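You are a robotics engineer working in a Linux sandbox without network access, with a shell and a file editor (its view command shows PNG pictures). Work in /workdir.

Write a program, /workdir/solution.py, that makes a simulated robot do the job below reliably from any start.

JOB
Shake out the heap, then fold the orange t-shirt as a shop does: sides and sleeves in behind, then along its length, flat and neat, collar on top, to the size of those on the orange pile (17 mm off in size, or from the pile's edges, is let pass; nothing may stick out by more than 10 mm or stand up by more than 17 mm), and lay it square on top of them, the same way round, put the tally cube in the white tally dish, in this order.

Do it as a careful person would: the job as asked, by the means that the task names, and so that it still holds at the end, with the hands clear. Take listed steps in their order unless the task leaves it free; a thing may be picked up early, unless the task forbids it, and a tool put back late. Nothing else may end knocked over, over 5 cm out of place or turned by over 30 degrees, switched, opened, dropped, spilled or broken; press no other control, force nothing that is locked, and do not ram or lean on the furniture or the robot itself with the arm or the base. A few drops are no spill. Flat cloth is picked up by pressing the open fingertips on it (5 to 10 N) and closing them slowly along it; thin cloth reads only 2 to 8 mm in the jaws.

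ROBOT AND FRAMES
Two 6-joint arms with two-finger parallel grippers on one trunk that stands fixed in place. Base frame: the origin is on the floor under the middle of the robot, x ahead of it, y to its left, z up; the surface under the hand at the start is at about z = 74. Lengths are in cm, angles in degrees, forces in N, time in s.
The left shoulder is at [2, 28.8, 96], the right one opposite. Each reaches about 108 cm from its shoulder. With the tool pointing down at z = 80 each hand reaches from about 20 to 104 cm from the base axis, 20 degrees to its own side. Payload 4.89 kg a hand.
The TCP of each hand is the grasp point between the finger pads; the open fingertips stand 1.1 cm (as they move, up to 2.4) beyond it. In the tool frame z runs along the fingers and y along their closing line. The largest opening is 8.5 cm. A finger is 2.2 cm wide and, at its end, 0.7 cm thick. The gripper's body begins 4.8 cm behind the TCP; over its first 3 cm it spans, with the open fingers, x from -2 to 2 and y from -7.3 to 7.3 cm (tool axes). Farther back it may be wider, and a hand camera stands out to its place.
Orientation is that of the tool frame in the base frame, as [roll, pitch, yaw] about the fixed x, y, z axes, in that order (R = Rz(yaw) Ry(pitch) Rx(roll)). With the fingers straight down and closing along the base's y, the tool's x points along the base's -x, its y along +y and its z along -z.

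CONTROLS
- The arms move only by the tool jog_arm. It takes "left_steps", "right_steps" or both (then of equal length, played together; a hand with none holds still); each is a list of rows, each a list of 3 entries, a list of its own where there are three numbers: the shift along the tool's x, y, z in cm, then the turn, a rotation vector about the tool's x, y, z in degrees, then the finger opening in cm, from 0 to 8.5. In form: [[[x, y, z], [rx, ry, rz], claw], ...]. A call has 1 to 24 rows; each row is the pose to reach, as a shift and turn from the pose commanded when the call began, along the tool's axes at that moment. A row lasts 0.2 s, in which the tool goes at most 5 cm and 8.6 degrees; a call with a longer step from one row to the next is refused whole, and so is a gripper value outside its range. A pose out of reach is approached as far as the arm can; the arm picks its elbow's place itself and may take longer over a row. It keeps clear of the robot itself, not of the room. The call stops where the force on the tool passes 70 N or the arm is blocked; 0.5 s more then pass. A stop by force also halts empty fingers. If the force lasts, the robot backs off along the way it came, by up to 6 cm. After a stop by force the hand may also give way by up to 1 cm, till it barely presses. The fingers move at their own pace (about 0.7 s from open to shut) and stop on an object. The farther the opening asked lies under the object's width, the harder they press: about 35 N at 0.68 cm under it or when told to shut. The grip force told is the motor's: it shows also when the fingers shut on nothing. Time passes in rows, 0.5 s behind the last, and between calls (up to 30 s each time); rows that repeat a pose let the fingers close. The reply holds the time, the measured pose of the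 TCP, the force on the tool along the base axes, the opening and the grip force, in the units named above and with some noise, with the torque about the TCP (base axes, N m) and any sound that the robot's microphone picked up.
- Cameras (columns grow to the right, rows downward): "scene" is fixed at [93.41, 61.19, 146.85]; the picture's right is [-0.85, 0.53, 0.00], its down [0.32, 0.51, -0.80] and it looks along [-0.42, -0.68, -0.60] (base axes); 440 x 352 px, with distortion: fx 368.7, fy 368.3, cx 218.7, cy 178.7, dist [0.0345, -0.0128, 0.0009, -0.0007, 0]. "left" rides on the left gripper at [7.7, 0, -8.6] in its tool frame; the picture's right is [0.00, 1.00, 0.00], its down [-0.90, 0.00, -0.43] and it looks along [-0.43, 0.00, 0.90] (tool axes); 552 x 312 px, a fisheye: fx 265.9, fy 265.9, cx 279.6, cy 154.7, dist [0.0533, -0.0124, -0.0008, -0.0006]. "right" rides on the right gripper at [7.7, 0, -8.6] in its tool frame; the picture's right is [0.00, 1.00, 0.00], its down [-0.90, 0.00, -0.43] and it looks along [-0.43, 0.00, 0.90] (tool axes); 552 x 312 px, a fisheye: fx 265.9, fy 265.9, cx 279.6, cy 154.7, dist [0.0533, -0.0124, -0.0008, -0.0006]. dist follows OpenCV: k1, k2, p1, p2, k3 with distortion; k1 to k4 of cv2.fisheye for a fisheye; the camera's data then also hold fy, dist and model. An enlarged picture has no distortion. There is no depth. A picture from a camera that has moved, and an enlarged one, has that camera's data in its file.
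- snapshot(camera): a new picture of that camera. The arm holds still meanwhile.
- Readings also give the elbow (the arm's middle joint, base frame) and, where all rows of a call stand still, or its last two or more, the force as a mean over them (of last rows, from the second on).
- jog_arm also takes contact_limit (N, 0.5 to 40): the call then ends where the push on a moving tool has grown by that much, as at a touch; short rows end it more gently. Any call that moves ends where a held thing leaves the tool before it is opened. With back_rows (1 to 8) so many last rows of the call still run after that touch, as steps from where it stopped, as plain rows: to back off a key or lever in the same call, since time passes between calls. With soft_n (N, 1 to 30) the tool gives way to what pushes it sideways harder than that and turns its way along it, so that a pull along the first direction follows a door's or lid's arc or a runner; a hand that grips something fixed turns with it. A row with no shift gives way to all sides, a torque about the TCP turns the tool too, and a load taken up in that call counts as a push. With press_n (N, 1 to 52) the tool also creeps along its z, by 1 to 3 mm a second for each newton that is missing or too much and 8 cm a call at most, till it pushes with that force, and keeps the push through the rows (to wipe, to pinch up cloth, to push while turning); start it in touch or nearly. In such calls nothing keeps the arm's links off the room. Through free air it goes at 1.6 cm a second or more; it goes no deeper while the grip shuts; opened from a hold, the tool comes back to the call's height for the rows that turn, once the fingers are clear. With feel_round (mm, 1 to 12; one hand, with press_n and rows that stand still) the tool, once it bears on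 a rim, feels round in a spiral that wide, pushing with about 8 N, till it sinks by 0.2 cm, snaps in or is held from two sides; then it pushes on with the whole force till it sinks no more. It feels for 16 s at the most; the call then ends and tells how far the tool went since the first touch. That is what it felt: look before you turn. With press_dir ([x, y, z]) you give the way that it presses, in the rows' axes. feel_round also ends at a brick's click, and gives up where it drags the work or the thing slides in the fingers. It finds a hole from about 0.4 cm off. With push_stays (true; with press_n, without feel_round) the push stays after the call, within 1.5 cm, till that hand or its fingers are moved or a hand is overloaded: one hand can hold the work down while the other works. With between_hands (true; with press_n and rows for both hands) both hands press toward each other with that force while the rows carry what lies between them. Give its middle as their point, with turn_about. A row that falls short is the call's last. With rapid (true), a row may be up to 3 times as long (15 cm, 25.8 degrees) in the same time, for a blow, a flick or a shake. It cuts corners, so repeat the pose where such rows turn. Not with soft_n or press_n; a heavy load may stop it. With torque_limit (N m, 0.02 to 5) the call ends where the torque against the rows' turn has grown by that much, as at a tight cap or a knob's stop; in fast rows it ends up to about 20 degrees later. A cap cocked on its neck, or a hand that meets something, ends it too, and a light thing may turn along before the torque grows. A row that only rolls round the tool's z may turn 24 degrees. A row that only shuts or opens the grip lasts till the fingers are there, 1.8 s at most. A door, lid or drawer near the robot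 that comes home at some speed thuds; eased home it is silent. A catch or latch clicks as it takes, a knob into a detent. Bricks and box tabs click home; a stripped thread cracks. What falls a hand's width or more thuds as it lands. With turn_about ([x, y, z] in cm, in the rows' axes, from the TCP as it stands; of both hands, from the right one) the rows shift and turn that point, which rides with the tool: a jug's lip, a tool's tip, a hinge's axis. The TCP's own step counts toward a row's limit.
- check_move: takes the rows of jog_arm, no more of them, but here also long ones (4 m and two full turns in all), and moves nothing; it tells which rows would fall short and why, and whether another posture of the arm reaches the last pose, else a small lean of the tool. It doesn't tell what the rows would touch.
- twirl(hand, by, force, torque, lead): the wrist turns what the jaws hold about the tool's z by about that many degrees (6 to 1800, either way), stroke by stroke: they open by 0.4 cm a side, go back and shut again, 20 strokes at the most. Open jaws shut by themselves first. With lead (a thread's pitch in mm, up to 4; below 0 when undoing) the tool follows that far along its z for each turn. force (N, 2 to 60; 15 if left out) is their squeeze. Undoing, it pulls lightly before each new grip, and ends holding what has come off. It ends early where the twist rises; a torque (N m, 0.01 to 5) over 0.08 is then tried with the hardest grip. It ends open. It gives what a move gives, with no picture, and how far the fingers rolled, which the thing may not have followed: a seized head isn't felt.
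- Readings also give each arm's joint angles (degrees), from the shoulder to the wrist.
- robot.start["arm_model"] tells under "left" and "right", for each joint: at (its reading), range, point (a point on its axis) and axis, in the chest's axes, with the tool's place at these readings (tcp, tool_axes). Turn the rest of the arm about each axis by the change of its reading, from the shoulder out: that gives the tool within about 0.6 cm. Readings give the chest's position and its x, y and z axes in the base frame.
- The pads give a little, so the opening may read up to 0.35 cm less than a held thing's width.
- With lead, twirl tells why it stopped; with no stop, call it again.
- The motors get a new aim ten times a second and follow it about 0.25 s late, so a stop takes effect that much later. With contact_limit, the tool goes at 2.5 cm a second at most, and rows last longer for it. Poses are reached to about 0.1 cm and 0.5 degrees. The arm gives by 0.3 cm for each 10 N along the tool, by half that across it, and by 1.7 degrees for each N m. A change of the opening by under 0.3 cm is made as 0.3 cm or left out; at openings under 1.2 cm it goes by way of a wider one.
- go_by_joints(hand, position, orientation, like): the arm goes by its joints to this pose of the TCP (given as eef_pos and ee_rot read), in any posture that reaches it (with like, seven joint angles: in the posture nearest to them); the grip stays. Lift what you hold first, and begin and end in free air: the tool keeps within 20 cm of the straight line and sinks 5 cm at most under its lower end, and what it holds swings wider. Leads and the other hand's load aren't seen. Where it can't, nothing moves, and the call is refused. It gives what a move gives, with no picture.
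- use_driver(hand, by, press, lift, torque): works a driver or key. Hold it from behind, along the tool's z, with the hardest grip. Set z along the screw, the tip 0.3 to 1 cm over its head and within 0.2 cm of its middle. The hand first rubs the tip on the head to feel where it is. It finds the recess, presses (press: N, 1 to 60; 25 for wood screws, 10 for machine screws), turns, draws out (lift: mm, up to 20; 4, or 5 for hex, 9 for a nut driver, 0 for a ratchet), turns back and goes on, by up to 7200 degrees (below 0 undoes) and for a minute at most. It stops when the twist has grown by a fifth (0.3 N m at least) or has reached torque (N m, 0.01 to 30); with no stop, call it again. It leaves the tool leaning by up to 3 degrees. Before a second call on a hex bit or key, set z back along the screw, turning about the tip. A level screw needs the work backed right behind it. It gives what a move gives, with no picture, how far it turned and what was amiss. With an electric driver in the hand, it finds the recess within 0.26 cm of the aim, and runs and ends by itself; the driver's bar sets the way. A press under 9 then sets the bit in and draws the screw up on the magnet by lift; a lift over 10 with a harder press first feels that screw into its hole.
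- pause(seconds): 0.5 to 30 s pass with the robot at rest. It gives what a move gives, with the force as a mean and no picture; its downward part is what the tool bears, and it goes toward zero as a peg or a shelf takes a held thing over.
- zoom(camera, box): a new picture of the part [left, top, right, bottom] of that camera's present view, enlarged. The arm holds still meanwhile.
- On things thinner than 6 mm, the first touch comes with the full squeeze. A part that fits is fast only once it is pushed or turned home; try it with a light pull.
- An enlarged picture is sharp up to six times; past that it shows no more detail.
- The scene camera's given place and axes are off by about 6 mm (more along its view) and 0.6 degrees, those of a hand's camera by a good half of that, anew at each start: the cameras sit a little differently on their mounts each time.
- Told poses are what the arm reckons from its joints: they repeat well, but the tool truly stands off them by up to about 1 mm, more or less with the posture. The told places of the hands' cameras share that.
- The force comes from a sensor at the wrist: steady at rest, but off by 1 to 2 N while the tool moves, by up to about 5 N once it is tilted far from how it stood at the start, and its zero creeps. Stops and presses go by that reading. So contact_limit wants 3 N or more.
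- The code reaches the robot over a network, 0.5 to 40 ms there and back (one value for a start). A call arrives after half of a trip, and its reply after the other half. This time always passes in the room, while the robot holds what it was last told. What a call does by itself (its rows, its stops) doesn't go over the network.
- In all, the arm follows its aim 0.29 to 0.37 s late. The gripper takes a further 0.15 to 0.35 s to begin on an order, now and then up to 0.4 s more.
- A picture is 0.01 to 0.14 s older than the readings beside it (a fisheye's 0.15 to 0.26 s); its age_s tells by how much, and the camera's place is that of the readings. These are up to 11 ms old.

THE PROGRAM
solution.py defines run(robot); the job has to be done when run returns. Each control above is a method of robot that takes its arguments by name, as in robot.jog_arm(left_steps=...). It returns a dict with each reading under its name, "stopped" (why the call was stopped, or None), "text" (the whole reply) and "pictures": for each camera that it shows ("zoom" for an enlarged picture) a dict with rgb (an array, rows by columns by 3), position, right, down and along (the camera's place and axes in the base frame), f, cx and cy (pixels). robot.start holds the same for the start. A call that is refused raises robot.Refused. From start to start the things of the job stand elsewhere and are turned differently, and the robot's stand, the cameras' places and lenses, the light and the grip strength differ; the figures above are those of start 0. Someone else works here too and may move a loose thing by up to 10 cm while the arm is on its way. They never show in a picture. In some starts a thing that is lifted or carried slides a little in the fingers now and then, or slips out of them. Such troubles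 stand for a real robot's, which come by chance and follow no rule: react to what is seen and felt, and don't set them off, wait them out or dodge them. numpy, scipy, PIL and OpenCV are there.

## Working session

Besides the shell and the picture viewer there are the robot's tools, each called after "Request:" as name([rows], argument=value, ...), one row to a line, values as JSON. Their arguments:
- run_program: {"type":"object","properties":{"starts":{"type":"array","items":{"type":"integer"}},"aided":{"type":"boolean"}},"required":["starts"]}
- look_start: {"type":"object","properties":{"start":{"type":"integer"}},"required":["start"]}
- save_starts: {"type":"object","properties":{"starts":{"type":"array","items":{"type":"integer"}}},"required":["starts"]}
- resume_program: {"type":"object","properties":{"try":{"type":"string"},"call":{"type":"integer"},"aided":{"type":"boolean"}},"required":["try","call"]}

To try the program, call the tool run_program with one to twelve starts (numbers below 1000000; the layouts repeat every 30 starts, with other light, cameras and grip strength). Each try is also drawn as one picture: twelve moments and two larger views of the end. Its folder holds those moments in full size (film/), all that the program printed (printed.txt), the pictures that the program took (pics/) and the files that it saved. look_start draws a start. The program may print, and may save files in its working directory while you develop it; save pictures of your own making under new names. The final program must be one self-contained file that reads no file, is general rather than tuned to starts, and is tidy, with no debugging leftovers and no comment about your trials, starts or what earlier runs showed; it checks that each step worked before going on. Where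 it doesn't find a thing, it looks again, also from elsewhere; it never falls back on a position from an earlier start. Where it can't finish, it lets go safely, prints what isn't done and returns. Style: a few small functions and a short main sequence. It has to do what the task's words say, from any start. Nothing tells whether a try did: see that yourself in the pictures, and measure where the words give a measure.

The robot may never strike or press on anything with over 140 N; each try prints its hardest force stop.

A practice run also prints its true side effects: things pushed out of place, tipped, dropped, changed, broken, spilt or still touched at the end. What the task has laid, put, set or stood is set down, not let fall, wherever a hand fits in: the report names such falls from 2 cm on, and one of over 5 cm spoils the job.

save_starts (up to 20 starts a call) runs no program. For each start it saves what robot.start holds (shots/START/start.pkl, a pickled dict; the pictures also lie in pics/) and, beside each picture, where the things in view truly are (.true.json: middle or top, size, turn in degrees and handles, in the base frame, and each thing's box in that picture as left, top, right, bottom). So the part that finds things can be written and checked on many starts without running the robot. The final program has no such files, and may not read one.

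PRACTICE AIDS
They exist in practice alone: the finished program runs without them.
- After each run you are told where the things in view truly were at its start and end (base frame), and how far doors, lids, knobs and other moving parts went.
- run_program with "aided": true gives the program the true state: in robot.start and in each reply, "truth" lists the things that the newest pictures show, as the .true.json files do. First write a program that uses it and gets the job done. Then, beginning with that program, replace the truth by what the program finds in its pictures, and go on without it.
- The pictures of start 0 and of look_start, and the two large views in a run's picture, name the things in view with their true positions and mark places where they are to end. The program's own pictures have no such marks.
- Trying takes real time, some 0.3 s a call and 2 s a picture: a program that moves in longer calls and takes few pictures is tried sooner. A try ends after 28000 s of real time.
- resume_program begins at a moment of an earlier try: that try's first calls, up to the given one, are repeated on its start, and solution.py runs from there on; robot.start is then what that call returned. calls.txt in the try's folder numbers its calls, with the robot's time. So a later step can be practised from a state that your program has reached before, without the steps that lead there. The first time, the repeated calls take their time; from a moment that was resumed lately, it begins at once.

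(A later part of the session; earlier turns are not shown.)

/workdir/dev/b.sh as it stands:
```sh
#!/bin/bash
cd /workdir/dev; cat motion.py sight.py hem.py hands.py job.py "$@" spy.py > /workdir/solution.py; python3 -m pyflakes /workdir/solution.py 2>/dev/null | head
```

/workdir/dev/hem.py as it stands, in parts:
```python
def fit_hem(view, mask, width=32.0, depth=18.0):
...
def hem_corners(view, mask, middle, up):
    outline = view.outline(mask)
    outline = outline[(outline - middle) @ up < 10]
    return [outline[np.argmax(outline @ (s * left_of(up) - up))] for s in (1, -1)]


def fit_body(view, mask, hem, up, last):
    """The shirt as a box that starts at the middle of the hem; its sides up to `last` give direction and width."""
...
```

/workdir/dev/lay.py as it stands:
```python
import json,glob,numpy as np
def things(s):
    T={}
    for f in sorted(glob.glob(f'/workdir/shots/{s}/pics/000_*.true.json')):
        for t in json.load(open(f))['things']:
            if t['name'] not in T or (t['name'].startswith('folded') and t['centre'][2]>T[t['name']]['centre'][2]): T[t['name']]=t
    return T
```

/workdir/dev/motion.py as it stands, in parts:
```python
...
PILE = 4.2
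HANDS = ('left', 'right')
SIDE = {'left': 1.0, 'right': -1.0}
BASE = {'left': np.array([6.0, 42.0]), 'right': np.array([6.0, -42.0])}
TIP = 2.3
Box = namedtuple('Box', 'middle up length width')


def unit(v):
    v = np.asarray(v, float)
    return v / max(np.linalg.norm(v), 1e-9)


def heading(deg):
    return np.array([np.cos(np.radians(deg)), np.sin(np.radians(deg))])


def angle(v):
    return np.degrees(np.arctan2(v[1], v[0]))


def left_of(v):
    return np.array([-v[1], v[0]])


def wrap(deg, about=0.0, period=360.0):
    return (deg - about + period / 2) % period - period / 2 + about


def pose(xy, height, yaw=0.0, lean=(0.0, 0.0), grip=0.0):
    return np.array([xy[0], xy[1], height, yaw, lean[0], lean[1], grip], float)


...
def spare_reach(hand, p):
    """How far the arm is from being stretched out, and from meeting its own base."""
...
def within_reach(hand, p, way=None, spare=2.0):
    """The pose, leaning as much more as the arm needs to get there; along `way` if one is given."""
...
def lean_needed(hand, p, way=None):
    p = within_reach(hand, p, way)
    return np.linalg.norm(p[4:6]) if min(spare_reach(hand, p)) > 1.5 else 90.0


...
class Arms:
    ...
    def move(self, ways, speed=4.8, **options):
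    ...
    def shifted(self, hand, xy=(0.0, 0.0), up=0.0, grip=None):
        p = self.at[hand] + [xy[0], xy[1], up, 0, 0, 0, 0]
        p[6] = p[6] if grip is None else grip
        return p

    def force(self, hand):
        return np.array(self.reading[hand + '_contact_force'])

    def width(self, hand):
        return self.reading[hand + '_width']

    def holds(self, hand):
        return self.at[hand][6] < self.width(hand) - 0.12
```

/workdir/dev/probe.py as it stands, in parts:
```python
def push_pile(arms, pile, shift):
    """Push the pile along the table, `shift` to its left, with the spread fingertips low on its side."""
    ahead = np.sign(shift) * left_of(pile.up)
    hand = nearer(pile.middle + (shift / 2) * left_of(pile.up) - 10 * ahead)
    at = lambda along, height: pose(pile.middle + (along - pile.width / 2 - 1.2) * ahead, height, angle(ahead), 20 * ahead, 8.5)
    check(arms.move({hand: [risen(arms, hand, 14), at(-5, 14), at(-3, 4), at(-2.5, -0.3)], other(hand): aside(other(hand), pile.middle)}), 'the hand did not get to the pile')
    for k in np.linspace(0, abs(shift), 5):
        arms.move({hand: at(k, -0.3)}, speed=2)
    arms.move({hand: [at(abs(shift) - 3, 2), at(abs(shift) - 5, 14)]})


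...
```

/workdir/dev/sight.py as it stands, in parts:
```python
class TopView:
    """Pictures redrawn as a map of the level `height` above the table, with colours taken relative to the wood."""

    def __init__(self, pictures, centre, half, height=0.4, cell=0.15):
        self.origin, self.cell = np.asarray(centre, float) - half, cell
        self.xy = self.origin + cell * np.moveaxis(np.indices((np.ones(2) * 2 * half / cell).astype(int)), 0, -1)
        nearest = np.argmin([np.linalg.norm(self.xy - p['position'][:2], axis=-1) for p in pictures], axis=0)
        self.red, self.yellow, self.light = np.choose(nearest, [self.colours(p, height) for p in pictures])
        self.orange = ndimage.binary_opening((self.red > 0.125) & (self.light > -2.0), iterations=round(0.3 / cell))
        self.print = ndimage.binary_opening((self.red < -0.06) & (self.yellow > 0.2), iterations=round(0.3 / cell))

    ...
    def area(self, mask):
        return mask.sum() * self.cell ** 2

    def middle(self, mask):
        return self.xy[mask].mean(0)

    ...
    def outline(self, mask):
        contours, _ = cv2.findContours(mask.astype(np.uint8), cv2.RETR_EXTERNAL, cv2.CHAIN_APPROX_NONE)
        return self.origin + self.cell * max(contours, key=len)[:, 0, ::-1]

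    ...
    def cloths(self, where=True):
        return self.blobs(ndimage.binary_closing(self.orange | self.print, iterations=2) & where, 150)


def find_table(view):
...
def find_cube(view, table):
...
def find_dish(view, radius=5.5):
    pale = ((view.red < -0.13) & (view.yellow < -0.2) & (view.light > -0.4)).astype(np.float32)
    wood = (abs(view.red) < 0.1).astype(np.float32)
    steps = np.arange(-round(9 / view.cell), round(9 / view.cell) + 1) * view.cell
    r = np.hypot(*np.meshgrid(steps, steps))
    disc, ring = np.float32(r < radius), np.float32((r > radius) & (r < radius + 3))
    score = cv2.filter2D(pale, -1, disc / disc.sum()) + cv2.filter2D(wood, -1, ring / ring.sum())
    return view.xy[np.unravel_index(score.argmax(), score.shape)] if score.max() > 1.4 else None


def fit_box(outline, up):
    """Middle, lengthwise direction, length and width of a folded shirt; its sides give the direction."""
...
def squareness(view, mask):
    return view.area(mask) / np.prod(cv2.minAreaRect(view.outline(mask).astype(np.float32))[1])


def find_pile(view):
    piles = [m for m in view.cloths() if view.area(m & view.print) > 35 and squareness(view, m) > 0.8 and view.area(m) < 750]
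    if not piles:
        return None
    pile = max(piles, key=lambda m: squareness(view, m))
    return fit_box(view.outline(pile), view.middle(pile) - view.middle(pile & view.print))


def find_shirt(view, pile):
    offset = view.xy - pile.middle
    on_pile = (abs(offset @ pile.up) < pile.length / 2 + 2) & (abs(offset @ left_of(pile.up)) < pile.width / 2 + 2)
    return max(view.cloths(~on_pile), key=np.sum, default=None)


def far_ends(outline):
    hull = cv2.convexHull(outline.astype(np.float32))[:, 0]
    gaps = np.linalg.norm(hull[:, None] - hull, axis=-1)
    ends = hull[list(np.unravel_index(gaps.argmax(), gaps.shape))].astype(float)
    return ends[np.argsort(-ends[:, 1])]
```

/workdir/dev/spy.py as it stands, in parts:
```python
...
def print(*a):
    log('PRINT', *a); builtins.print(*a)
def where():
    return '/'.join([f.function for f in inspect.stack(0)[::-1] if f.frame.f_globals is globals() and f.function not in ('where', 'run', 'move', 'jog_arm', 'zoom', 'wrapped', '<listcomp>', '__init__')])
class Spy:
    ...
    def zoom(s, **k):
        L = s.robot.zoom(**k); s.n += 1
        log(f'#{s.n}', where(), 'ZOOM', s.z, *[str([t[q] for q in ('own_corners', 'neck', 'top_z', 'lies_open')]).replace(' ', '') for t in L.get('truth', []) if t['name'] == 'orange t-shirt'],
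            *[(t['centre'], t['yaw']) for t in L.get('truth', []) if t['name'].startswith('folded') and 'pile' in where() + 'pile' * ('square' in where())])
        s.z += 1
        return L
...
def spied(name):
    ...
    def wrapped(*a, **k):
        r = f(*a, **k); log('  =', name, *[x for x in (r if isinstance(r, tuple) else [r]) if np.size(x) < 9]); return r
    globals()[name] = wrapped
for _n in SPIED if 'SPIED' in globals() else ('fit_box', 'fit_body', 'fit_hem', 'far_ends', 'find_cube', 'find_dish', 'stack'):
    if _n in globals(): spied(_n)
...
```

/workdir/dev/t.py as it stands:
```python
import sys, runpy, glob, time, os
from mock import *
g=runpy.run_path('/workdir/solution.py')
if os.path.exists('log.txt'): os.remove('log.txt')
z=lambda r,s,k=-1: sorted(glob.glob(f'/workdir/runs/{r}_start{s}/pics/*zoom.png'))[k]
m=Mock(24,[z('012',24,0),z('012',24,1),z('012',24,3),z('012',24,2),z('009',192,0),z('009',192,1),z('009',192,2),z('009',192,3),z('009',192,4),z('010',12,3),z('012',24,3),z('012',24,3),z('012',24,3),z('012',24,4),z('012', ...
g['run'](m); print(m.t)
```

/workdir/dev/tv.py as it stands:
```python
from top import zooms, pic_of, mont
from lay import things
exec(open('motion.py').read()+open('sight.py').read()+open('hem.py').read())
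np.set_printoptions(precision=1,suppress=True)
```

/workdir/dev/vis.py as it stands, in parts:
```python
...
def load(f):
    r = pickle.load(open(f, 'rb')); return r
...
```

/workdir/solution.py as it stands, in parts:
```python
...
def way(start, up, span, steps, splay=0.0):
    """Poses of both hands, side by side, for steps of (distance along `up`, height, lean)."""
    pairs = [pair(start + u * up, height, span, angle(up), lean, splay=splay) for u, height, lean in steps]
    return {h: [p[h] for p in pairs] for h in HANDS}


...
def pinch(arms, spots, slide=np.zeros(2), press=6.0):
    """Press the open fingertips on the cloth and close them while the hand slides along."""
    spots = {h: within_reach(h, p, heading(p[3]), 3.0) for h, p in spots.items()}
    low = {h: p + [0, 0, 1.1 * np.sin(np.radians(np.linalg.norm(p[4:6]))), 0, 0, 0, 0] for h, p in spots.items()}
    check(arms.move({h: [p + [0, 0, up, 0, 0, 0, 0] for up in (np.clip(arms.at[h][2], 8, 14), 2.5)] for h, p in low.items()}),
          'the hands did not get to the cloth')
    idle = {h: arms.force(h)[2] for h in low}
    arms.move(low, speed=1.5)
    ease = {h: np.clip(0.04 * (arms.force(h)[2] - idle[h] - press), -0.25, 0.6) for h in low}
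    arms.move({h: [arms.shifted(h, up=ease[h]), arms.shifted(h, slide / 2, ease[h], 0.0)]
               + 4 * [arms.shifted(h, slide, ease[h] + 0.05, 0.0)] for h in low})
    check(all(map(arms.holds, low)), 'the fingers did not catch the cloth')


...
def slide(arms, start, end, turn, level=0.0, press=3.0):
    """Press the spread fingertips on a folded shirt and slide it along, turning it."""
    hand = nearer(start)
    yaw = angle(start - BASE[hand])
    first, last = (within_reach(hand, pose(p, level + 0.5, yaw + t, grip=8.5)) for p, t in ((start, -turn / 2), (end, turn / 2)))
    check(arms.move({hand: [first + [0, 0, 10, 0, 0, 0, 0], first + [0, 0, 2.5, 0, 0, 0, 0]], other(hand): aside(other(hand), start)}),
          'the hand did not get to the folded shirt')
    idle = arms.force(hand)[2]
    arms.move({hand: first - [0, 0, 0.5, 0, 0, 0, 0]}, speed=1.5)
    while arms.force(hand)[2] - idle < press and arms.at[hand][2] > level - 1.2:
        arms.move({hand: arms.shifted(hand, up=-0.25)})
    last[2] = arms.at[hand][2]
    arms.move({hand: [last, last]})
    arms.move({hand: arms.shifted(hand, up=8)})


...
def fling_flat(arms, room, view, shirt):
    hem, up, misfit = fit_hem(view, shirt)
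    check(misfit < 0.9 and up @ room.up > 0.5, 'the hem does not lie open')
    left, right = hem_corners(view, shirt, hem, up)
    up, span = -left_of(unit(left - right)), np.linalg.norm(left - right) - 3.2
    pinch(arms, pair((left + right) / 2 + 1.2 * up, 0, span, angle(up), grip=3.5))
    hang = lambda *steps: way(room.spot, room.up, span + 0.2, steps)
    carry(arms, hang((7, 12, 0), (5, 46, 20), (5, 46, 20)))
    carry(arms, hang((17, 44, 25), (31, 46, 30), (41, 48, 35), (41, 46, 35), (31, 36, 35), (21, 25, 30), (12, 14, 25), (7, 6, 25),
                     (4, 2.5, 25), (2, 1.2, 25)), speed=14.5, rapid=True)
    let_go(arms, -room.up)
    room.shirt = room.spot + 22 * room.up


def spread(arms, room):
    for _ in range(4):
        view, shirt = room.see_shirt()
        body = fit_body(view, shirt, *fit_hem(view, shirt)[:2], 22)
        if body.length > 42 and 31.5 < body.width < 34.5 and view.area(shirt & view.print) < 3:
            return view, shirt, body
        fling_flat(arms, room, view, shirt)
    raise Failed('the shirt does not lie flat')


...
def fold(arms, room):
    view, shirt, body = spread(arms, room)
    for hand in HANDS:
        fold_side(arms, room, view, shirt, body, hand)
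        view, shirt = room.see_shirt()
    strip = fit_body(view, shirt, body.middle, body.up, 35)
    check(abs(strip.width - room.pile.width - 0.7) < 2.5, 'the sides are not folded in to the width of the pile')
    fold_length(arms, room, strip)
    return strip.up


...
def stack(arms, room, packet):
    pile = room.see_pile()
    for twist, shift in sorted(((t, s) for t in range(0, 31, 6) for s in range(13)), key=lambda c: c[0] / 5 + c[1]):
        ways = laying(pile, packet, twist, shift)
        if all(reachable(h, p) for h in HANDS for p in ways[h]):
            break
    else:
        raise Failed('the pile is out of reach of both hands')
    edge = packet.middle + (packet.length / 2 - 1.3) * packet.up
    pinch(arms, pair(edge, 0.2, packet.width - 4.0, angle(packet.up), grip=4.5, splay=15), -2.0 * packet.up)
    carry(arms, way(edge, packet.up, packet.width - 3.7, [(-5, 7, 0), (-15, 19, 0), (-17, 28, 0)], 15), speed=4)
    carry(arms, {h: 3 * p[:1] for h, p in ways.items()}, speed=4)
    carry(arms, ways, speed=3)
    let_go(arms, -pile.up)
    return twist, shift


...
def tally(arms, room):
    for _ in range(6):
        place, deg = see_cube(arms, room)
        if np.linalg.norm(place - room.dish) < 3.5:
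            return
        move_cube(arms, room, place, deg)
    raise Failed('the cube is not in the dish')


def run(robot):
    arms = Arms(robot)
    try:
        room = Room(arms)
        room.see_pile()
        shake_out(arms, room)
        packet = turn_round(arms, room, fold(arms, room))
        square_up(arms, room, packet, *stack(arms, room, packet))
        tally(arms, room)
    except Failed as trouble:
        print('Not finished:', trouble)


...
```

```bash
cd /workdir/dev; cp job.py job_v1.py; cp hands.py hands_v1.py; cat > hands.py <<'E'
class Failed(Exception):
    pass


def check(ok, trouble):
    if not ok:
        raise Failed(trouble)


def other(hand):
    return 'right' if hand == 'left' else 'left'


def nearer(xy):
    return 'left' if xy[1] > 0 else 'right'


def distance(hand, xy):
    return np.linalg.norm(xy - BASE[hand], axis=-1)


def risen(arms, hand, height=10.0):
    return arms.shifted(hand, up=max(0.0, height - arms.at[hand][2]))


def over(hand, centre, height):
    p = pose(np.asarray(centre) + [7.7, 0], height, grip=8.5)
    while spare_reach(hand, p)[0] < 2.0:
        p[:2] -= unit(p[:2] - BASE[hand])
    return p


def aside(arms, hand, centre):
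    y = SIDE[hand] * np.clip(SIDE[hand] * centre[1] + 38, 10, 60)
    return [risen(arms, hand, 14), pose((np.clip(centre[0] - 15, 38, 55), y), 25, -45 * SIDE[hand], grip=4.0)]


def look(arms, centre, height, level, half):
    hand = nearer(centre)
    arms.move({hand: [risen(arms, hand, 14)] + 3 * [over(hand, centre, height)], other(hand): aside(arms, other(hand), centre)})
    return TopView([arms.robot.zoom(camera=hand, box=[90, 0, 470, 30])['pictures']['zoom']], centre, half, level)


def pair(centre, height, span, deg, lean=0.0, grip=0.0, splay=0.0):
    n = left_of(heading(deg))
    return {h: pose(centre + SIDE[h] * span / 2 * n, height, deg - 90 * SIDE[h], lean * heading(deg) - splay * SIDE[h] * n, grip)
            for h in HANDS}


def way(start, up, span, steps, splay=0.0):
    """Poses of both hands, side by side, for steps of (distance along `up`, height, lean)."""
    pairs = [pair(start + u * up, height, span, angle(up), lean, splay=splay) for u, height, lean in steps]
    return {h: [p[h] for p in pairs] for h in HANDS}


def arc(start, end, height, lean):
    shift, poses = end - start[:2], []
    for t in (0.2, 0.4, 0.6, 0.8, 1.0):
        p = start.copy()
        p[:2] += shift * (0.5 * t + 0.25 * (1 - np.cos(np.pi * t)))
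        p[2] += (height - start[2]) * t + 0.4 * np.linalg.norm(shift) * np.sin(np.pi * t)
        p[4:6] -= lean * t * unit(shift)
        poses.append(p)
    return poses


def pinch(arms, spots, slide=np.zeros(2)):
    """Press the open fingertips on the cloth and close them while the hand slides along."""
    spots = {h: within_reach(h, p, heading(p[3]), 3.0) for h, p in spots.items()}
    low = {h: p + UP * 1.1 * np.sin(np.radians(np.linalg.norm(p[4:6]))) for h, p in spots.items()}
    for press in (6.0, 9.0):
        check(arms.move({h: [p + UP * np.clip(arms.at[h][2], 8, 14), p + UP * 2.5] for h, p in low.items()}),
              'the hands did not get to the cloth')
        idle = {h: arms.force(h)[2] for h in low}
        arms.move(low, speed=1.5)
        ease = {h: np.clip(0.04 * (arms.force(h)[2] - idle[h] - press), -0.25, 0.6) for h in low}
        arms.move({h: [arms.shifted(h, up=ease[h]), arms.shifted(h, slide / 2, ease[h], 0.0)]
                   + 4 * [arms.shifted(h, slide, ease[h] + 0.05, 0.0)] for h in low})
        low = {h: p for h, p in low.items() if not arms.holds(h)}
        if not low:
            return
    raise Failed('the fingers did not catch the cloth')


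def carry(arms, ways, **options):
    arrived = arms.move(ways, **options)
    check(all(map(arms.holds, ways)), 'the shirt slipped out of the fingers')
    return arrived


def let_go(arms, away, hands=HANDS):
    arms.move({h: arms.shifted(h, up=0.2, grip=3.0) for h in hands})
    apart = {h: unit(arms.at[h][:2] - arms.at[other(h)][:2]) for h in hands}
    arms.move({h: [arms.shifted(h, d * away + up / 2 * apart[h], up, 3.0) for d, up in ((2.0, 0.7), (3.5, 3.0), (4.0, 7.0))] for h in hands})


def put_down(arms, hand):
    """Lower what the hand holds till it lies on something, let go and rise."""
    arms.move({hand: arms.shifted(hand, up=-arms.at[hand][2] - 0.2)}, contact_limit=5)
    arms.move({hand: arms.shifted(hand, up=0.1, grip=3.7)})
    arms.move({hand: arms.shifted(hand, up=10)})


def slide(arms, start, end, yaw=0.0, turn=0.0):
    """Press the spread fingertips on the folded shirt and slide it over the table, turning it."""
    hand = nearer(start)
    first, last = within_reach(hand, pose(start, 0, yaw, grip=8.5)), within_reach(hand, pose(end, 0, yaw + turn, grip=8.5))
    check(arms.move({hand: [first + UP * 10, first + UP * 2.5], other(hand): aside(arms, other(hand), start)}),
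          'the hand did not get to the folded shirt')
    idle = arms.force(hand)[2]
    arms.move({hand: first}, speed=1.5)
    while arms.force(hand)[2] - idle < 4.5 and arms.at[hand][2] > -1.2:
        arms.move({hand: arms.shifted(hand, up=-0.2)})
    arms.move({hand: 2 * [last + UP * arms.at[hand][2]]})
    arms.move({hand: arms.shifted(hand, up=8)})


def push(arms, box, shift):
    """Push a stack of shirts along one of its axes, with the spread fingertips low on the side of the lowest."""
    ahead = unit(shift)
    side = box.middle - ahead * (1.2 + (abs(ahead @ box.up) * box.length + abs(ahead @ left_of(box.up)) * box.width) / 2)
    hand = nearer(side + shift / 2)

    def at(along, height):
        p = within_reach(hand, pose(side + along * ahead, height, wrap(angle(ahead), 0), 20 * ahead, 8.5))
        return p + UP * 4.6 * abs(np.sin(np.radians(p[4:6] @ left_of(ahead))))

    length = np.linalg.norm(shift)
    check(arms.move({hand: [risen(arms, hand, 14), at(-5, 14), at(-3, 4), at(-2.5, -0.3)], other(hand): aside(arms, other(hand), side + shift / 2)}),
          'the hand did not get to the pile')
    arms.move({hand: [at(k, -0.3) for k in np.linspace(0, length, 2 + int(length / 4))]}, speed=2)
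    arms.move({hand: [at(length - 3, 1.5), at(length - 5, 14)]})


E
cat > job.py <<'E'
class Room:
    """Where the things on the table were last seen; `spot` (middle of the hem) and `up` (toward the collar) tell where to fold."""

    def __init__(self, arms):
        self.arms, self.places, self.pushes = arms, {}, []
        self.table = self.pile = self.spot = self.up = None
        self.survey('table', 'pile', 'shirt', 'cube', 'dish')

    def survey(self, *names):
        for x, y in ((60, 44), (50, 22), (66, 60)):
            self.arms.move({h: [risen(self.arms, h, 14)] + 3 * [over(h, (x, y * SIDE[h]), 45)] for h in HANDS})
            pictures = [self.arms.robot.zoom(camera=h, box=[50, 0, 510, 20])['pictures']['zoom'] for h in HANDS]
            low, high = (TopView(pictures, (65, 0), np.array([55, 115]), level, 0.3) for level in (1.2, 3.5))
            table = find_table(low) if 'table' in names else self.table
            pile = find_pile(high) if 'pile' in names else self.pile
            if table is None or pile is None:
                continue
            found = dict(table=table.T, pile=pile, shirt=find_shirt(low, pile), cube=find_cube(low, table), dish=find_dish(low))
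            if all(found[name] is not None for name in names):
                self.table, self.pile = table, pile
                return self.places.update({name: found[name][0] for name in names})
        raise Failed('could not find the ' + ' or '.join(names))

    def see(self, name, find, height, level, half, near=4.0):
        """Look straight down on a thing. `find` gives its middle first; what it gives is handed on."""
        for _ in range(4):
            centre = self.places[name]
            found = find(look(self.arms, centre, height, level, half))
            if found is None:
                self.survey(name)
                continue
            self.places[name] = found[0]
            if np.linalg.norm(found[0] - centre) < near:
                return found
        raise Failed(f'the {name} is not in view')

    def see_shirt(self, level=0.4):
        return self.see('shirt', lambda view: find_shirt(view, self.pile), 36, level, 36, 7)[1:]

    def see_pile(self, level=PILE):
        self.pile = self.see('pile', find_pile, 32, level, 28)
        return self.pile

    def see_cube(self):
        return self.see('cube', lambda view: find_cube(view, self.table), 16, 2.0, 16)

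    def see_dish(self):
        return self.see('dish', find_dish, 20, 2.5, 20)[0]


def gap(box, xy):
    offset = xy - box.middle
    return np.maximum(abs(offset @ box.up) - box.length / 2, abs(offset @ left_of(box.up)) - box.width / 2)


def moved(box, along, across):
    return box._replace(middle=box.middle + along * box.up + across * left_of(box.up))


def corners(box, steps=(-1, 1)):
    return np.array([moved(box, a * box.length / 2, b * box.width / 2).middle for a in steps for b in steps])


def free_spot(room, pile):
    """Cost, middle of the hem and direction of the best place to fold: on the table, in reach, and clear of things."""
    hems = np.stack(np.meshgrid(*(np.arange(a, b) for a, b in room.table.T)), -1).reshape(-1, 2)
    things = [(p, 4.0) for p in corners(pile, (-1, 0, 1))] + [(room.places['cube'], 6.0), (room.places['dish'], 9.0)]
    best = []
    for deg in range(-30, 31, 5):
        up = heading(deg)
        cost = 0.02 * abs(deg) + 0.02 * np.linalg.norm(hems - [40, 0], axis=1)
        for hand in HANDS:
            at = lambda u, out: hems + u * up + SIDE[hand] * out * left_of(up)
            for u, out, reach in ((35, 22, 88), (41, 14, 90), (33, -3, 88), (39, 7, 88), (2, -15, 86)):
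                cost += np.maximum(distance(hand, at(u, out)) - reach, 0) ** 2 / 20
            for u, out in ((0, 17), (37, 25), (52, 15)):
                cost += 5 * np.maximum(np.maximum(room.table[0] + 2.5 - at(u, out), at(u, out) - room.table[1] + 2.5), 0).sum(1) ** 2
            cost += np.maximum(36 - at(0, 17)[:, 0], 0) ** 2 / 20
        for thing, margin in things:
            u, n = (thing - hems) @ up, abs((thing - hems) @ left_of(up))
            clear = np.minimum(np.maximum(abs(u - 22) - 24, n - 17), np.maximum(abs(u - 33) - 9, n - 24))
            cost += np.maximum(margin - clear, 0) ** 2 + np.maximum(margin + 5 - clear, 0) ** 2 / 50
        best.append((cost.min(), deg, hems[cost.argmin()]))
    cost, deg, hem = min(best)
    return cost, hem, heading(deg)


def way_is_free(room, pile, along, across):
    boxes = [moved(pile, along * min(2 * t, 1), across * max(2 * t - 1, 0)) for t in np.linspace(0.1, 1, 10)]
    return all(gap(b, room.places['dish']) > 7.5 and gap(b, room.places['cube']) > 4
               and np.all((corners(b) > room.table[0]) & (corners(b) < room.table[1])) for b in boxes)


def move_pile(arms, room, along, across):
    for leg in ((along, 0), (0, across)):
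        if any(leg):
            goal = moved(room.pile, *leg).middle
            push(arms, room.pile, goal - room.pile.middle)
            room.places['pile'] = goal
            room.pushes.append(leg)
            check(np.linalg.norm(room.see_pile().middle - goal) < 4, 'the pile did not follow the push')


def make_room(arms, room):
    """Choose where to fold; a pile that stands in the only place both hands reach is pushed aside for the while."""
    pile = room.see_pile()
    shifts = [(0, 0)] + [(a, b) for a in (0, -10) for b in (-10, -15, -20) if way_is_free(room, pile, a, b)]
    shift = min(shifts, key=lambda s: free_spot(room, moved(pile, *s))[0] + 6 * np.count_nonzero(s))
    move_pile(arms, room, *shift)
    _, room.spot, room.up = free_spot(room, room.pile)


def heap_ends(arms, room):
    """Where the hands are to pinch the two ends of the heap; one that is too far for its hand is drawn nearer by the other."""
    for _ in range(3):
        view, shirt = room.see_shirt()
        left, right = far_ends(view.outline(shirt))
        across = unit(left - right)
        spots = {'left': pose(left - 2.3 * across, 0, angle(across) - 158, grip=3.5),
                 'right': pose(right + 1.6 * across, 0, angle(across) - 121, grip=3.5)}
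        far = [h for h, p in spots.items() if lean_needed(h, p, heading(p[3])) > 40]
        if not far:
            return spots
        hand, end = other(far[0]), spots[far[0]]
        shift = SIDE[far[0]] * across * np.clip(distance(far[0], end[:2]) - 80, 10, 30)
        arms.move({far[0]: aside(arms, far[0], end[:2] + shift)})
        pinch(arms, {hand: end})
        carry(arms, {hand: [arms.shifted(hand, up=1), arms.shifted(hand, shift, 1)]}, speed=3)
        let_go(arms, unit(shift), [hand])
        room.places['shirt'] = room.places['shirt'] + 0.8 * shift
    raise Failed('the heap is out of reach')


def shake_out(arms, room):
    spots = heap_ends(arms, room)
    pinch(arms, spots)
    span = min(np.linalg.norm(spots['left'][:2] - spots['right'][:2]) + 4, 44.0)
    hang = lambda span, *steps: way(room.spot, room.up, span, steps)
    room.places['shirt'] = room.spot + 21 * room.up
    carry(arms, {h: [arms.shifted(h, up=8), arms.shifted(h, up=20)] + p for h, p in hang(span, (5, 33, 0), (-3, 37, 0)).items()})
    taut = not carry(arms, hang(45, (-3, 37, 0)), contact_limit=5)
    span = np.linalg.norm(arms.at['left'][:2] - arms.at['right'][:2]) - 2 * taut
    carry(arms, hang(span - 1, *[(-3, height, 0) for height in (33, 40, 33, 40, 35, 35)]), speed=14, rapid=True)
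    carry(arms, hang(span, (-1, 32, 0), (15, 25, 0), (33, 3, -20), (35, 1.2, -20)), speed=4)
    let_go(arms, room.up)


def lay_flat(arms, room, view, shirt):
    """Hang the shirt by the corners of its hem and lay it down again, collar first."""
    hem, up, misfit = fit_hem(view, shirt)
    check(misfit < 0.9 and up @ room.up > 0.5, 'the hem does not lie open')
    left, right = hem_corners(view, shirt, hem, up)
    up, span = -left_of(unit(left - right)), np.linalg.norm(left - right) - 3.2
    pinch(arms, pair((left + right) / 2 + 1.2 * up, 0, span, angle(up), grip=3.5))
    hang = lambda *steps: way(room.spot, room.up, span + 0.2, steps)
    room.places['shirt'] = room.spot + 22 * room.up
    carry(arms, hang((13, 12, 0), *4 * [(47, 45, 45)]), speed=4)
    carry(arms, hang((47, 42, 45), (33, 35, 35), (5, 3, 25), (2, 1.2, 25)), speed=4)
    let_go(arms, -room.up)


def spread(arms, room):
    for _ in range(4):
        view, shirt = room.see_shirt()
        body = fit_body(view, shirt, *fit_hem(view, shirt)[:2], 22)
        if body.length > 42 and 31.5 < body.width < 34.5 and view.area(shirt & view.print) < 3:
            return view, shirt, body
        lay_flat(arms, room, view, shirt)
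    raise Failed('the shirt does not lie flat')


def fold_side(arms, room, view, shirt, body, hand):
    """`hand` takes the sleeve on its side and the other the corner of the hem; both carry them over to the back."""
    out = SIDE[hand] * left_of(body.up)
    u, n = np.array([body.up, out]) @ (view.xy[shirt] - body.middle).T
    along = u[(u > 20) & (n > n[u > 20].max() - 2)].mean()
    corner = hem_corners(view, shirt, body.middle, body.up)[HANDS.index(hand)]
    spots = {hand: body.middle + along * body.up + (n[abs(u - along) < 1].max() - 1.6) * out, other(hand): corner + 1.6 * body.up - 1.2 * out}
    pinch(arms, {h: pose(p, 0, angle(body.up), grip=3.5) for h, p in spots.items()}, -1.7 * out)
    half, ends = room.pile.width / 2 + 0.4, {}
    for h, level, bulge in ((hand, 30, 0.25), (other(hand), 8, 0.65)):
        excess = -n[abs(u - level) < 2].min() - half
        crease = half - bulge - (np.clip(excess, -0.7, 0.7) if excess < 3 else 0.0)
        ends[h] = spots[h] - (2 * ((spots[h] - body.middle) @ out - crease) - 1.9) * out
    carry(arms, {h: arc(arms.at[h], ends[h], 1.5, 25) for h in HANDS}, speed=3)
    let_go(arms, -out)


def fold_length(arms, room, strip):
    pinch(arms, pair(strip.middle + 1.4 * strip.up, 0.1, strip.width - 4.5, angle(strip.up), grip=4.0, splay=10), 1.9 * strip.up)
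    shift = 2 * (strip.length - room.pile.length - 1.5 - 3.4) - 1.0
    carry(arms, {h: arc(arms.at[h], arms.at[h][:2] + shift * strip.up, 2.5, 20) for h in HANDS}, speed=3)
    let_go(arms, strip.up)
    room.places['shirt'] = strip.middle + (strip.length - 11) * strip.up


def see_packet(room, up):
    view, shirt = room.see_shirt(1.5)
    packet = fit_box(view.outline(shirt), up)
    check(abs(packet.length - room.pile.length - 1) < 3 and abs(packet.width - room.pile.width - 1) < 2.5 and squareness(view, shirt) > 0.8,
          'the shirt is not folded to the size of the pile')
    return packet


def fold(arms, room):
    view, shirt, body = spread(arms, room)
    for hand in HANDS:
        fold_side(arms, room, view, shirt, body, hand)
        view, shirt = room.see_shirt()
    strip = fit_body(view, shirt, body.middle, body.up, 35)
    check(abs(strip.width - room.pile.width - 1) < 2.5, 'the sides are not folded in to the width of the pile')
    fold_length(arms, room, strip)
    return see_packet(room, strip.up)


def laying(pile, packet):
    """The way of both hands that lays the shirt, hanging by its fold, on the pile, collar first."""
    steps = [(21, 25, 0), (21, 19, 0), (13.5, 14.5, 10), (3, 3.5, 25), (0, 1.5, 30)]
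    return way(moved(pile, 1.3 - packet.length / 2, 0).middle, pile.up, packet.width - 3.7, [(u, PILE + h, lean) for u, h, lean in steps], 15)


def shift_into_reach(pile, packet):
    for across in (0, *range(6, 50, 3)):
        there = moved(pile, 0, across)
        if there.middle[1] > -45 and all(lean_needed(h, p) < 47 for h, poses in laying(there, packet).items() for p in poses):
            return across
    raise Failed('the pile is out of reach')


def turn_round(arms, room, packet):
    """Spin the folded shirt on the table, so that its fold comes to the far side, and leave room for the pile beside it."""
    beside = moved(room.pile, 0, shift_into_reach(room.pile, packet)).middle
    start, goal = packet.middle, room.spot + 18 * room.up
    goal[1] = max(goal[1], beside[1] + 28)
    if distance(nearer(start), start) > 86:
        slide(arms, start, goal, angle(packet.up), 0)
        start = goal
    slide(arms, start, goal, angle(packet.up) - 90, 192 - 0 * angle(packet.up))
    room.places['shirt'] = goal
    return see_packet(room, packet.up)


def stack(arms, room, packet):
    move_pile(arms, room, 0, shift_into_reach(room.see_pile(), packet))
    ways, edge = laying(room.pile, packet), moved(packet, packet.length / 2 - 1.3, 0).middle
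    pinch(arms, pair(edge, 0.2, packet.width - 4.0, angle(packet.up), grip=4.5, splay=15), -2.0 * packet.up)
    carry(arms, way(edge, packet.up, packet.width - 3.7, [(-5, 7, 0), (-15, 19, 0), (-17, 28, 0)], 15), speed=4)
    check(carry(arms, {h: 3 * poses[:1] for h, poses in ways.items()}, speed=4), 'the hands did not get to the pile')
    carry(arms, ways, speed=3)
    let_go(arms, -room.pile.up)


def overhang(arms, pile):
    view = look(arms, pile.middle, 32, PILE + 1, 28)
    whole = min(view.cloths(), key=lambda m: np.linalg.norm(view.middle(m) - pile.middle))
    return gap(pile, view.outline(whole)).max()


def put_pile_back(arms, room, home):
    while room.pushes:
        axis = room.pile.up if room.pushes.pop()[0] else left_of(room.pile.up)
        shift = ((home.middle - room.pile.middle) @ axis) * axis
        if np.linalg.norm(shift) > 1.5:
            push(arms, room.pile, shift)
            room.pile = room.pile._replace(middle=room.pile.middle + shift)
    room.places['pile'] = room.pile.middle


def round_pile(pile, start, goal):
    """The way for a thing carried low from start to goal, past the far side of the pile."""
    left, right = (moved(pile, 17.5, side * 15.5).middle for side in (1, -1))
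    for route in ([start, goal], [start, right, goal], [start, left, goal]):
        if all(gap(pile, np.linspace(a, b, 40)).min() > min(5.5, gap(pile, a), gap(pile, b)) - 0.1 for a, b in zip(route, route[1:])):
            return route
    return [start, left, right, goal]


def move_cube(arms, room, place, deg):
    """Carry the cube into the dish or, with a hand that does not reach the dish, to where the other one can take it."""
    last = nearer(room.places['dish'])
    hand = last if distance(last, place) < 86 or distance(last, place) < distance(other(last), place) else other(last)
    yaw = wrap(deg, angle(place - BASE[hand]), 90)
    at = lambda xy, height, grip=0.0: pose(xy, height, yaw, grip=grip)
    arms.move({hand: [risen(arms, hand, 14), at(place, 14, 6.0), at(place, 4.5, 6.0)], other(hand): aside(arms, other(hand), place)})
    floor = 1.0 if np.linalg.norm(place - room.places['dish']) < 5 else 0.3
    if arms.move({hand: at(place, floor, 6.0)}, contact_limit=6):
        arms.move({hand: 3 * [at(place, floor)]})
    if not 2.0 < arms.width(hand) < 3.0:
        return arms.move({hand: [arms.shifted(hand, grip=6.0), arms.shifted(hand, up=8, grip=6.0)]})
    goal = room.places['dish'] if hand == last else room.spot + 12 * room.up
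    arms.move({hand: [at(xy, 4.7) for xy in round_pile(room.pile, place, goal)] + [at(goal, 4.7)]}, speed=3)
    room.places['cube'] = arms.at[hand][:2]
    if arms.holds(hand):
        put_down(arms, hand)


def tally(arms, room):
    for _ in range(8):
        dish = room.see_dish()
        place, deg = room.see_cube()
        if np.linalg.norm(place - dish) < 3.0:
            return
        move_cube(arms, room, place, deg)
    raise Failed('the cube is not in the dish')


def run(robot):
    arms = Arms(robot)
    try:
        room = Room(arms)
        home = room.pile
        make_room(arms, room)
        shake_out(arms, room)
        stack(arms, room, turn_round(arms, room, fold(arms, room)))
        overhang(arms, room.pile)
        if room.pushes:
            put_pile_back(arms, room, home)
            overhang(arms, room.pile)
        tally(arms, room)
    except Failed as trouble:
        print('Not finished:', trouble)
    for hand in filter(arms.holds, HANDS):
        put_down(arms, hand)
    arms.move({h: risen(arms, h, 25) for h in HANDS})
E
python3 - <<'E'
s=open('motion.py').read()
s=s.replace("TIP = 2.3\n","TIP = 2.3\nUP = np.eye(7)[2]\n")
open('motion.py','w').write(s)
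s=open('sight.py').read()
s=s.replace("return view.xy[np.unravel_index(score.argmax(), score.shape)] if score.max() > 1.4 else None","return (view.xy[np.unravel_index(score.argmax(), score.shape)], radius) if score.max() > 1.4 else None")
s=s.replace("    return max(view.cloths(~on_pile), key=np.sum, default=None)\n","    shirt = max(view.cloths(~on_pile), key=np.sum, default=None)\n    return None if shirt is None else (view.middle(shirt), view, shirt)\n")
open('sight.py','w').write(s)
s=open('spy.py').read()
s=s.replace("'find_dish', 'stack')","'find_dish', 'overhang', 'shift_into_reach')").replace("if np.size(x) < 9]","if not isinstance(x, TopView) and np.size(x) < 9]").replace("('square' in where())","('overhang' in where())").replace("'wrapped', ","'wrapped', '<lambda>', 'look', 'see', ")
open('spy.py','w').write(s)
E
cat > plan_test.py <<'E'
exec(open('tv.py').read()); exec(open('hands.py').read()+open('job.py').read())
import pickle,time
R=pickle.load(open('tables.pkl','rb'))
for s in range(30):
    T=things(s); c=lambda n: np.array((T[n].get('centre') or T[n]['top'])[:2])
    r=Room.__new__(Room); p=T['folded orange t-shirt']
    pile=Box(c('folded orange t-shirt'),heading(wrap(p['yaw']+90,0,180)),21.4,17.4); r.places=dict(cube=c('tally cube'),dish=c('white tally dish'))
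    e=max(20,(pile.middle[0]+r.places['cube'][0])/2-16.5); ym=(pile.middle[1]+r.places['cube'][1])/2-9
    r.table=R.get(s,np.array([[e,ym-59.5],[e+67,ym+59.5]]))
    t=time.time()
    shifts = [(0, 0)] + [(a, b) for a in (0, -10) for b in (-10, -15, -20) if way_is_free(r, pile, a, b)]
    F={q:free_spot(r,moved(pile,*q)) for q in shifts}; b=min(shifts,key=lambda q:F[q][0]+6*np.count_nonzero(q))
    print(s,*[f'{q[0]},{q[1]}:{F[q][0]:.0f}' for q in shifts],'->',b,F[b][1],round(angle(F[b][2])),shift_into_reach(moved(pile,*b),Box(0,0,22.3,18.3)),len(round_pile(pile,F[b][1]+12*F[b][2],r.places['dish'])))
E
python3 plan_test.py
```

```text
0 0,0:0 0,-10:0 0,-15:0 -> (0, 0) [48.4 -1.3] 0 21 3
1 0,0:16 0,-10:16 0,-15:16 -> (0, 0) [56.1  1.5] 0 6 3
2 0,0:19 0,-10:19 0,-15:19 -> (0, 0) [57.   0.5] 0 15 3
3 0,0:0 0,-10:0 0,-15:0 -> (0, 0) [48.5  1.2] 0 0 3
4 0,0:1 -> (0, 0) [ 42.7 -11.5] 0 18 3
5 0,0:0 0,-10:0 0,-15:0 0,-20:0 -> (0, 0) [39.7  3.9] 0 0 2
6 0,0:1 -> (0, 0) [33.2  8. ] 0 0 3
7 0,0:0 0,-10:0 0,-15:0 0,-20:0 -> (0, 0) [38.8 13.6] 0 0 3
8 0,0:44 0,-10:15 0,-15:8 0,-20:5 -> (0, -20) [43.3 17.7] 0 0 3
9 0,0:1 0,-10:0 0,-15:0 0,-20:0 -> (0, 0) [42.3 11.2] 0 0 3
10 0,0:0 0,-10:0 0,-15:0 -> (0, 0) [48.8 -0.2] 0 9 3
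11 0,0:0 -> (0, 0) [46.5  2.8] 0 0 4
12 0,0:0 0,-10:0 0,-15:0 -> (0, 0) [48.1 -0.2] 0 0 3
13 0,0:155 -10,-10:66 -10,-15:46 -10,-20:32 -> (-10, -20) [49.2 21.4] 5 0 4
14 0,0:0 0,-10:0 0,-15:0 -> (0, 0) [48.5  0.8] 0 0 3
15 0,0:1 -> (0, 0) [50.  0.] 0 6 3
16 0,0:22 -> (0, 0) [56.7  7.2] 0 0 3
17 0,0:3 0,-10:1 0,-15:0 0,-20:0 -10,-10:1 -10,-15:0 -> (0, 0) [34.2 25.1] 0 0 3
18 0,0:1 0,-10:1 0,-15:1 -> (0, 0) [32.9  0.3] 0 0 2
19 0,0:0 -> (0, 0) [39.8 -8.7] 0 15 4
20 0,0:17 0,-10:17 -> (0, 0) [56.4 -0.5] 0 18 3
21 0,0:10 0,-10:9 0,-15:9 0,-20:9 -> (0, 0) [53.8  2.7] 0 0 3
22 0,0:0 -> (0, 0) [44.  -6.2] 0 18 2
23 0,0:0 0,-10:0 0,-15:0 0,-20:0 -> (0, 0) [46.4  4.1] 0 0 3
24 0,0:1 0,-10:1 0,-15:1 0,-20:1 -> (0, 0) [47.8 -4.3] 0 24 3
25 0,0:4 0,-10:1 0,-15:0 0,-20:0 -> (0, 0) [43.3 16.7] 0 0 3
26 0,0:2 0,-10:2 -> (0, 0) [ 33.1 -23.2] 0 33 2
27 0,0:16 -> (0, 0) [56.1  1.3] 0 6 4
28 0,0:0 0,-10:0 0,-15:0 0,-20:0 -> (0, 0) [39.   8.6] 0 0 3
29 0,0:1 0,-10:0 -> (0, 0) [37.8 13.5] 5 0 4
```

```bash
cd /workdir/dev; sed -i 's/192 - 0 \* angle(packet.up))/188)/' job.py; cat >> spy.py <<'E'
_tally = tally
def stereo(arms, room):
    for d in (-6, 6): look(arms, room.pile.middle + [0, d], 24, PILE, 10)
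def tally(arms, room):
    stereo(arms, room); _tally(arms, room)
E
./b.sh; cat mock.py | head -40; python3 t.py; tail -5 log.txt | cut -c1-250
```

```text
import sys, pickle, runpy, numpy as np, json
from scipy.spatial.transform import Rotation as Rot
from vis import pic_of
class Refused(Exception): pass
class Mock:
    Refused = Refused
    def __init__(s, start, pics):
        s.start = pickle.load(open(f'/workdir/shots/{start}/start.pkl', 'rb'))
        s.start['truth'] = json.load(open(f'/workdir/shots/{start}/pics/000_scene.true.json'))['things']
        s.state = dict(s.start); s.pics = list(pics); s.t = 0
    def jog_arm(s, **k):
        n = 0
        for h in ('left', 'right'):
            rows = k.get(h + '_steps')
            if not rows: continue
            assert len(rows) <= 24; n = len(rows)
            p = np.array(s.state[h + '_eef_pos']); R = Rot.from_euler('xyz', s.state[h + '_ee_rot'], degrees=True)
            a, A = np.zeros(3), Rot.identity(); f = 3 if k.get('rapid') else 1
            for sh, rv, w in rows:
                B = Rot.from_rotvec(rv, degrees=True)
                assert np.linalg.norm(np.array(sh) - a) <= 5 * f, (sh, a)
                d = (A.inv() * B).as_rotvec(degrees=True)
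                assert np.linalg.norm(d) <= 8.6 * f, d
                assert 0 <= w <= 8.5
                a, A = np.array(sh), B
            s.state[h + '_eef_pos'] = (p + R.apply(a)).tolist(); s.state[h + '_ee_rot'] = (R * A).as_euler('xyz', degrees=True).tolist(); s.state[h + '_width'] = max(w, 0.3)
        s.t += 0.2 * n + 0.5; s.state['t'] = round(s.t, 1); s.state['text'] = ''
        return dict(s.state)
    def snapshot(s, camera): return dict(s.start)
    def zoom(s, camera, box):
        return dict(pictures=dict(zoom=pic_of(s.pics.pop(0) if len(s.pics) > 1 else s.pics[0])))
Not finished: the pile did not follow the push
111.70000000000002
[   5] #64 stack/move_pile/see_pile t 111.0 l [52.4, 10.0, 25.0, -45.0, 0.0, -0.0] F[0.0, 0.0, 0.0] w4.0 r [75.1, -52.1, 32.0, 0.0, 0.0, 0.0] F[0.0, 0.0, 0.0] w8.5 
[   5] #65 stack/move_pile/see_pile ZOOM 12
[   5]   = fit_box [67.13, -54.31] [0.98, -0.22] 21.3 17.33
[   5] PRINT Not finished: the pile did not follow the push
[   5] #66  t 111.7 l [52.4, 10.0, 25.0, -45.0, 0.0, -0.0] F[0.0, 0.0, 0.0] w4.0 r [75.1, -52.1, 32.0, 0.0, 0.0, 0.0] F[0.0, 0.0, 0.0] w8.5 
```

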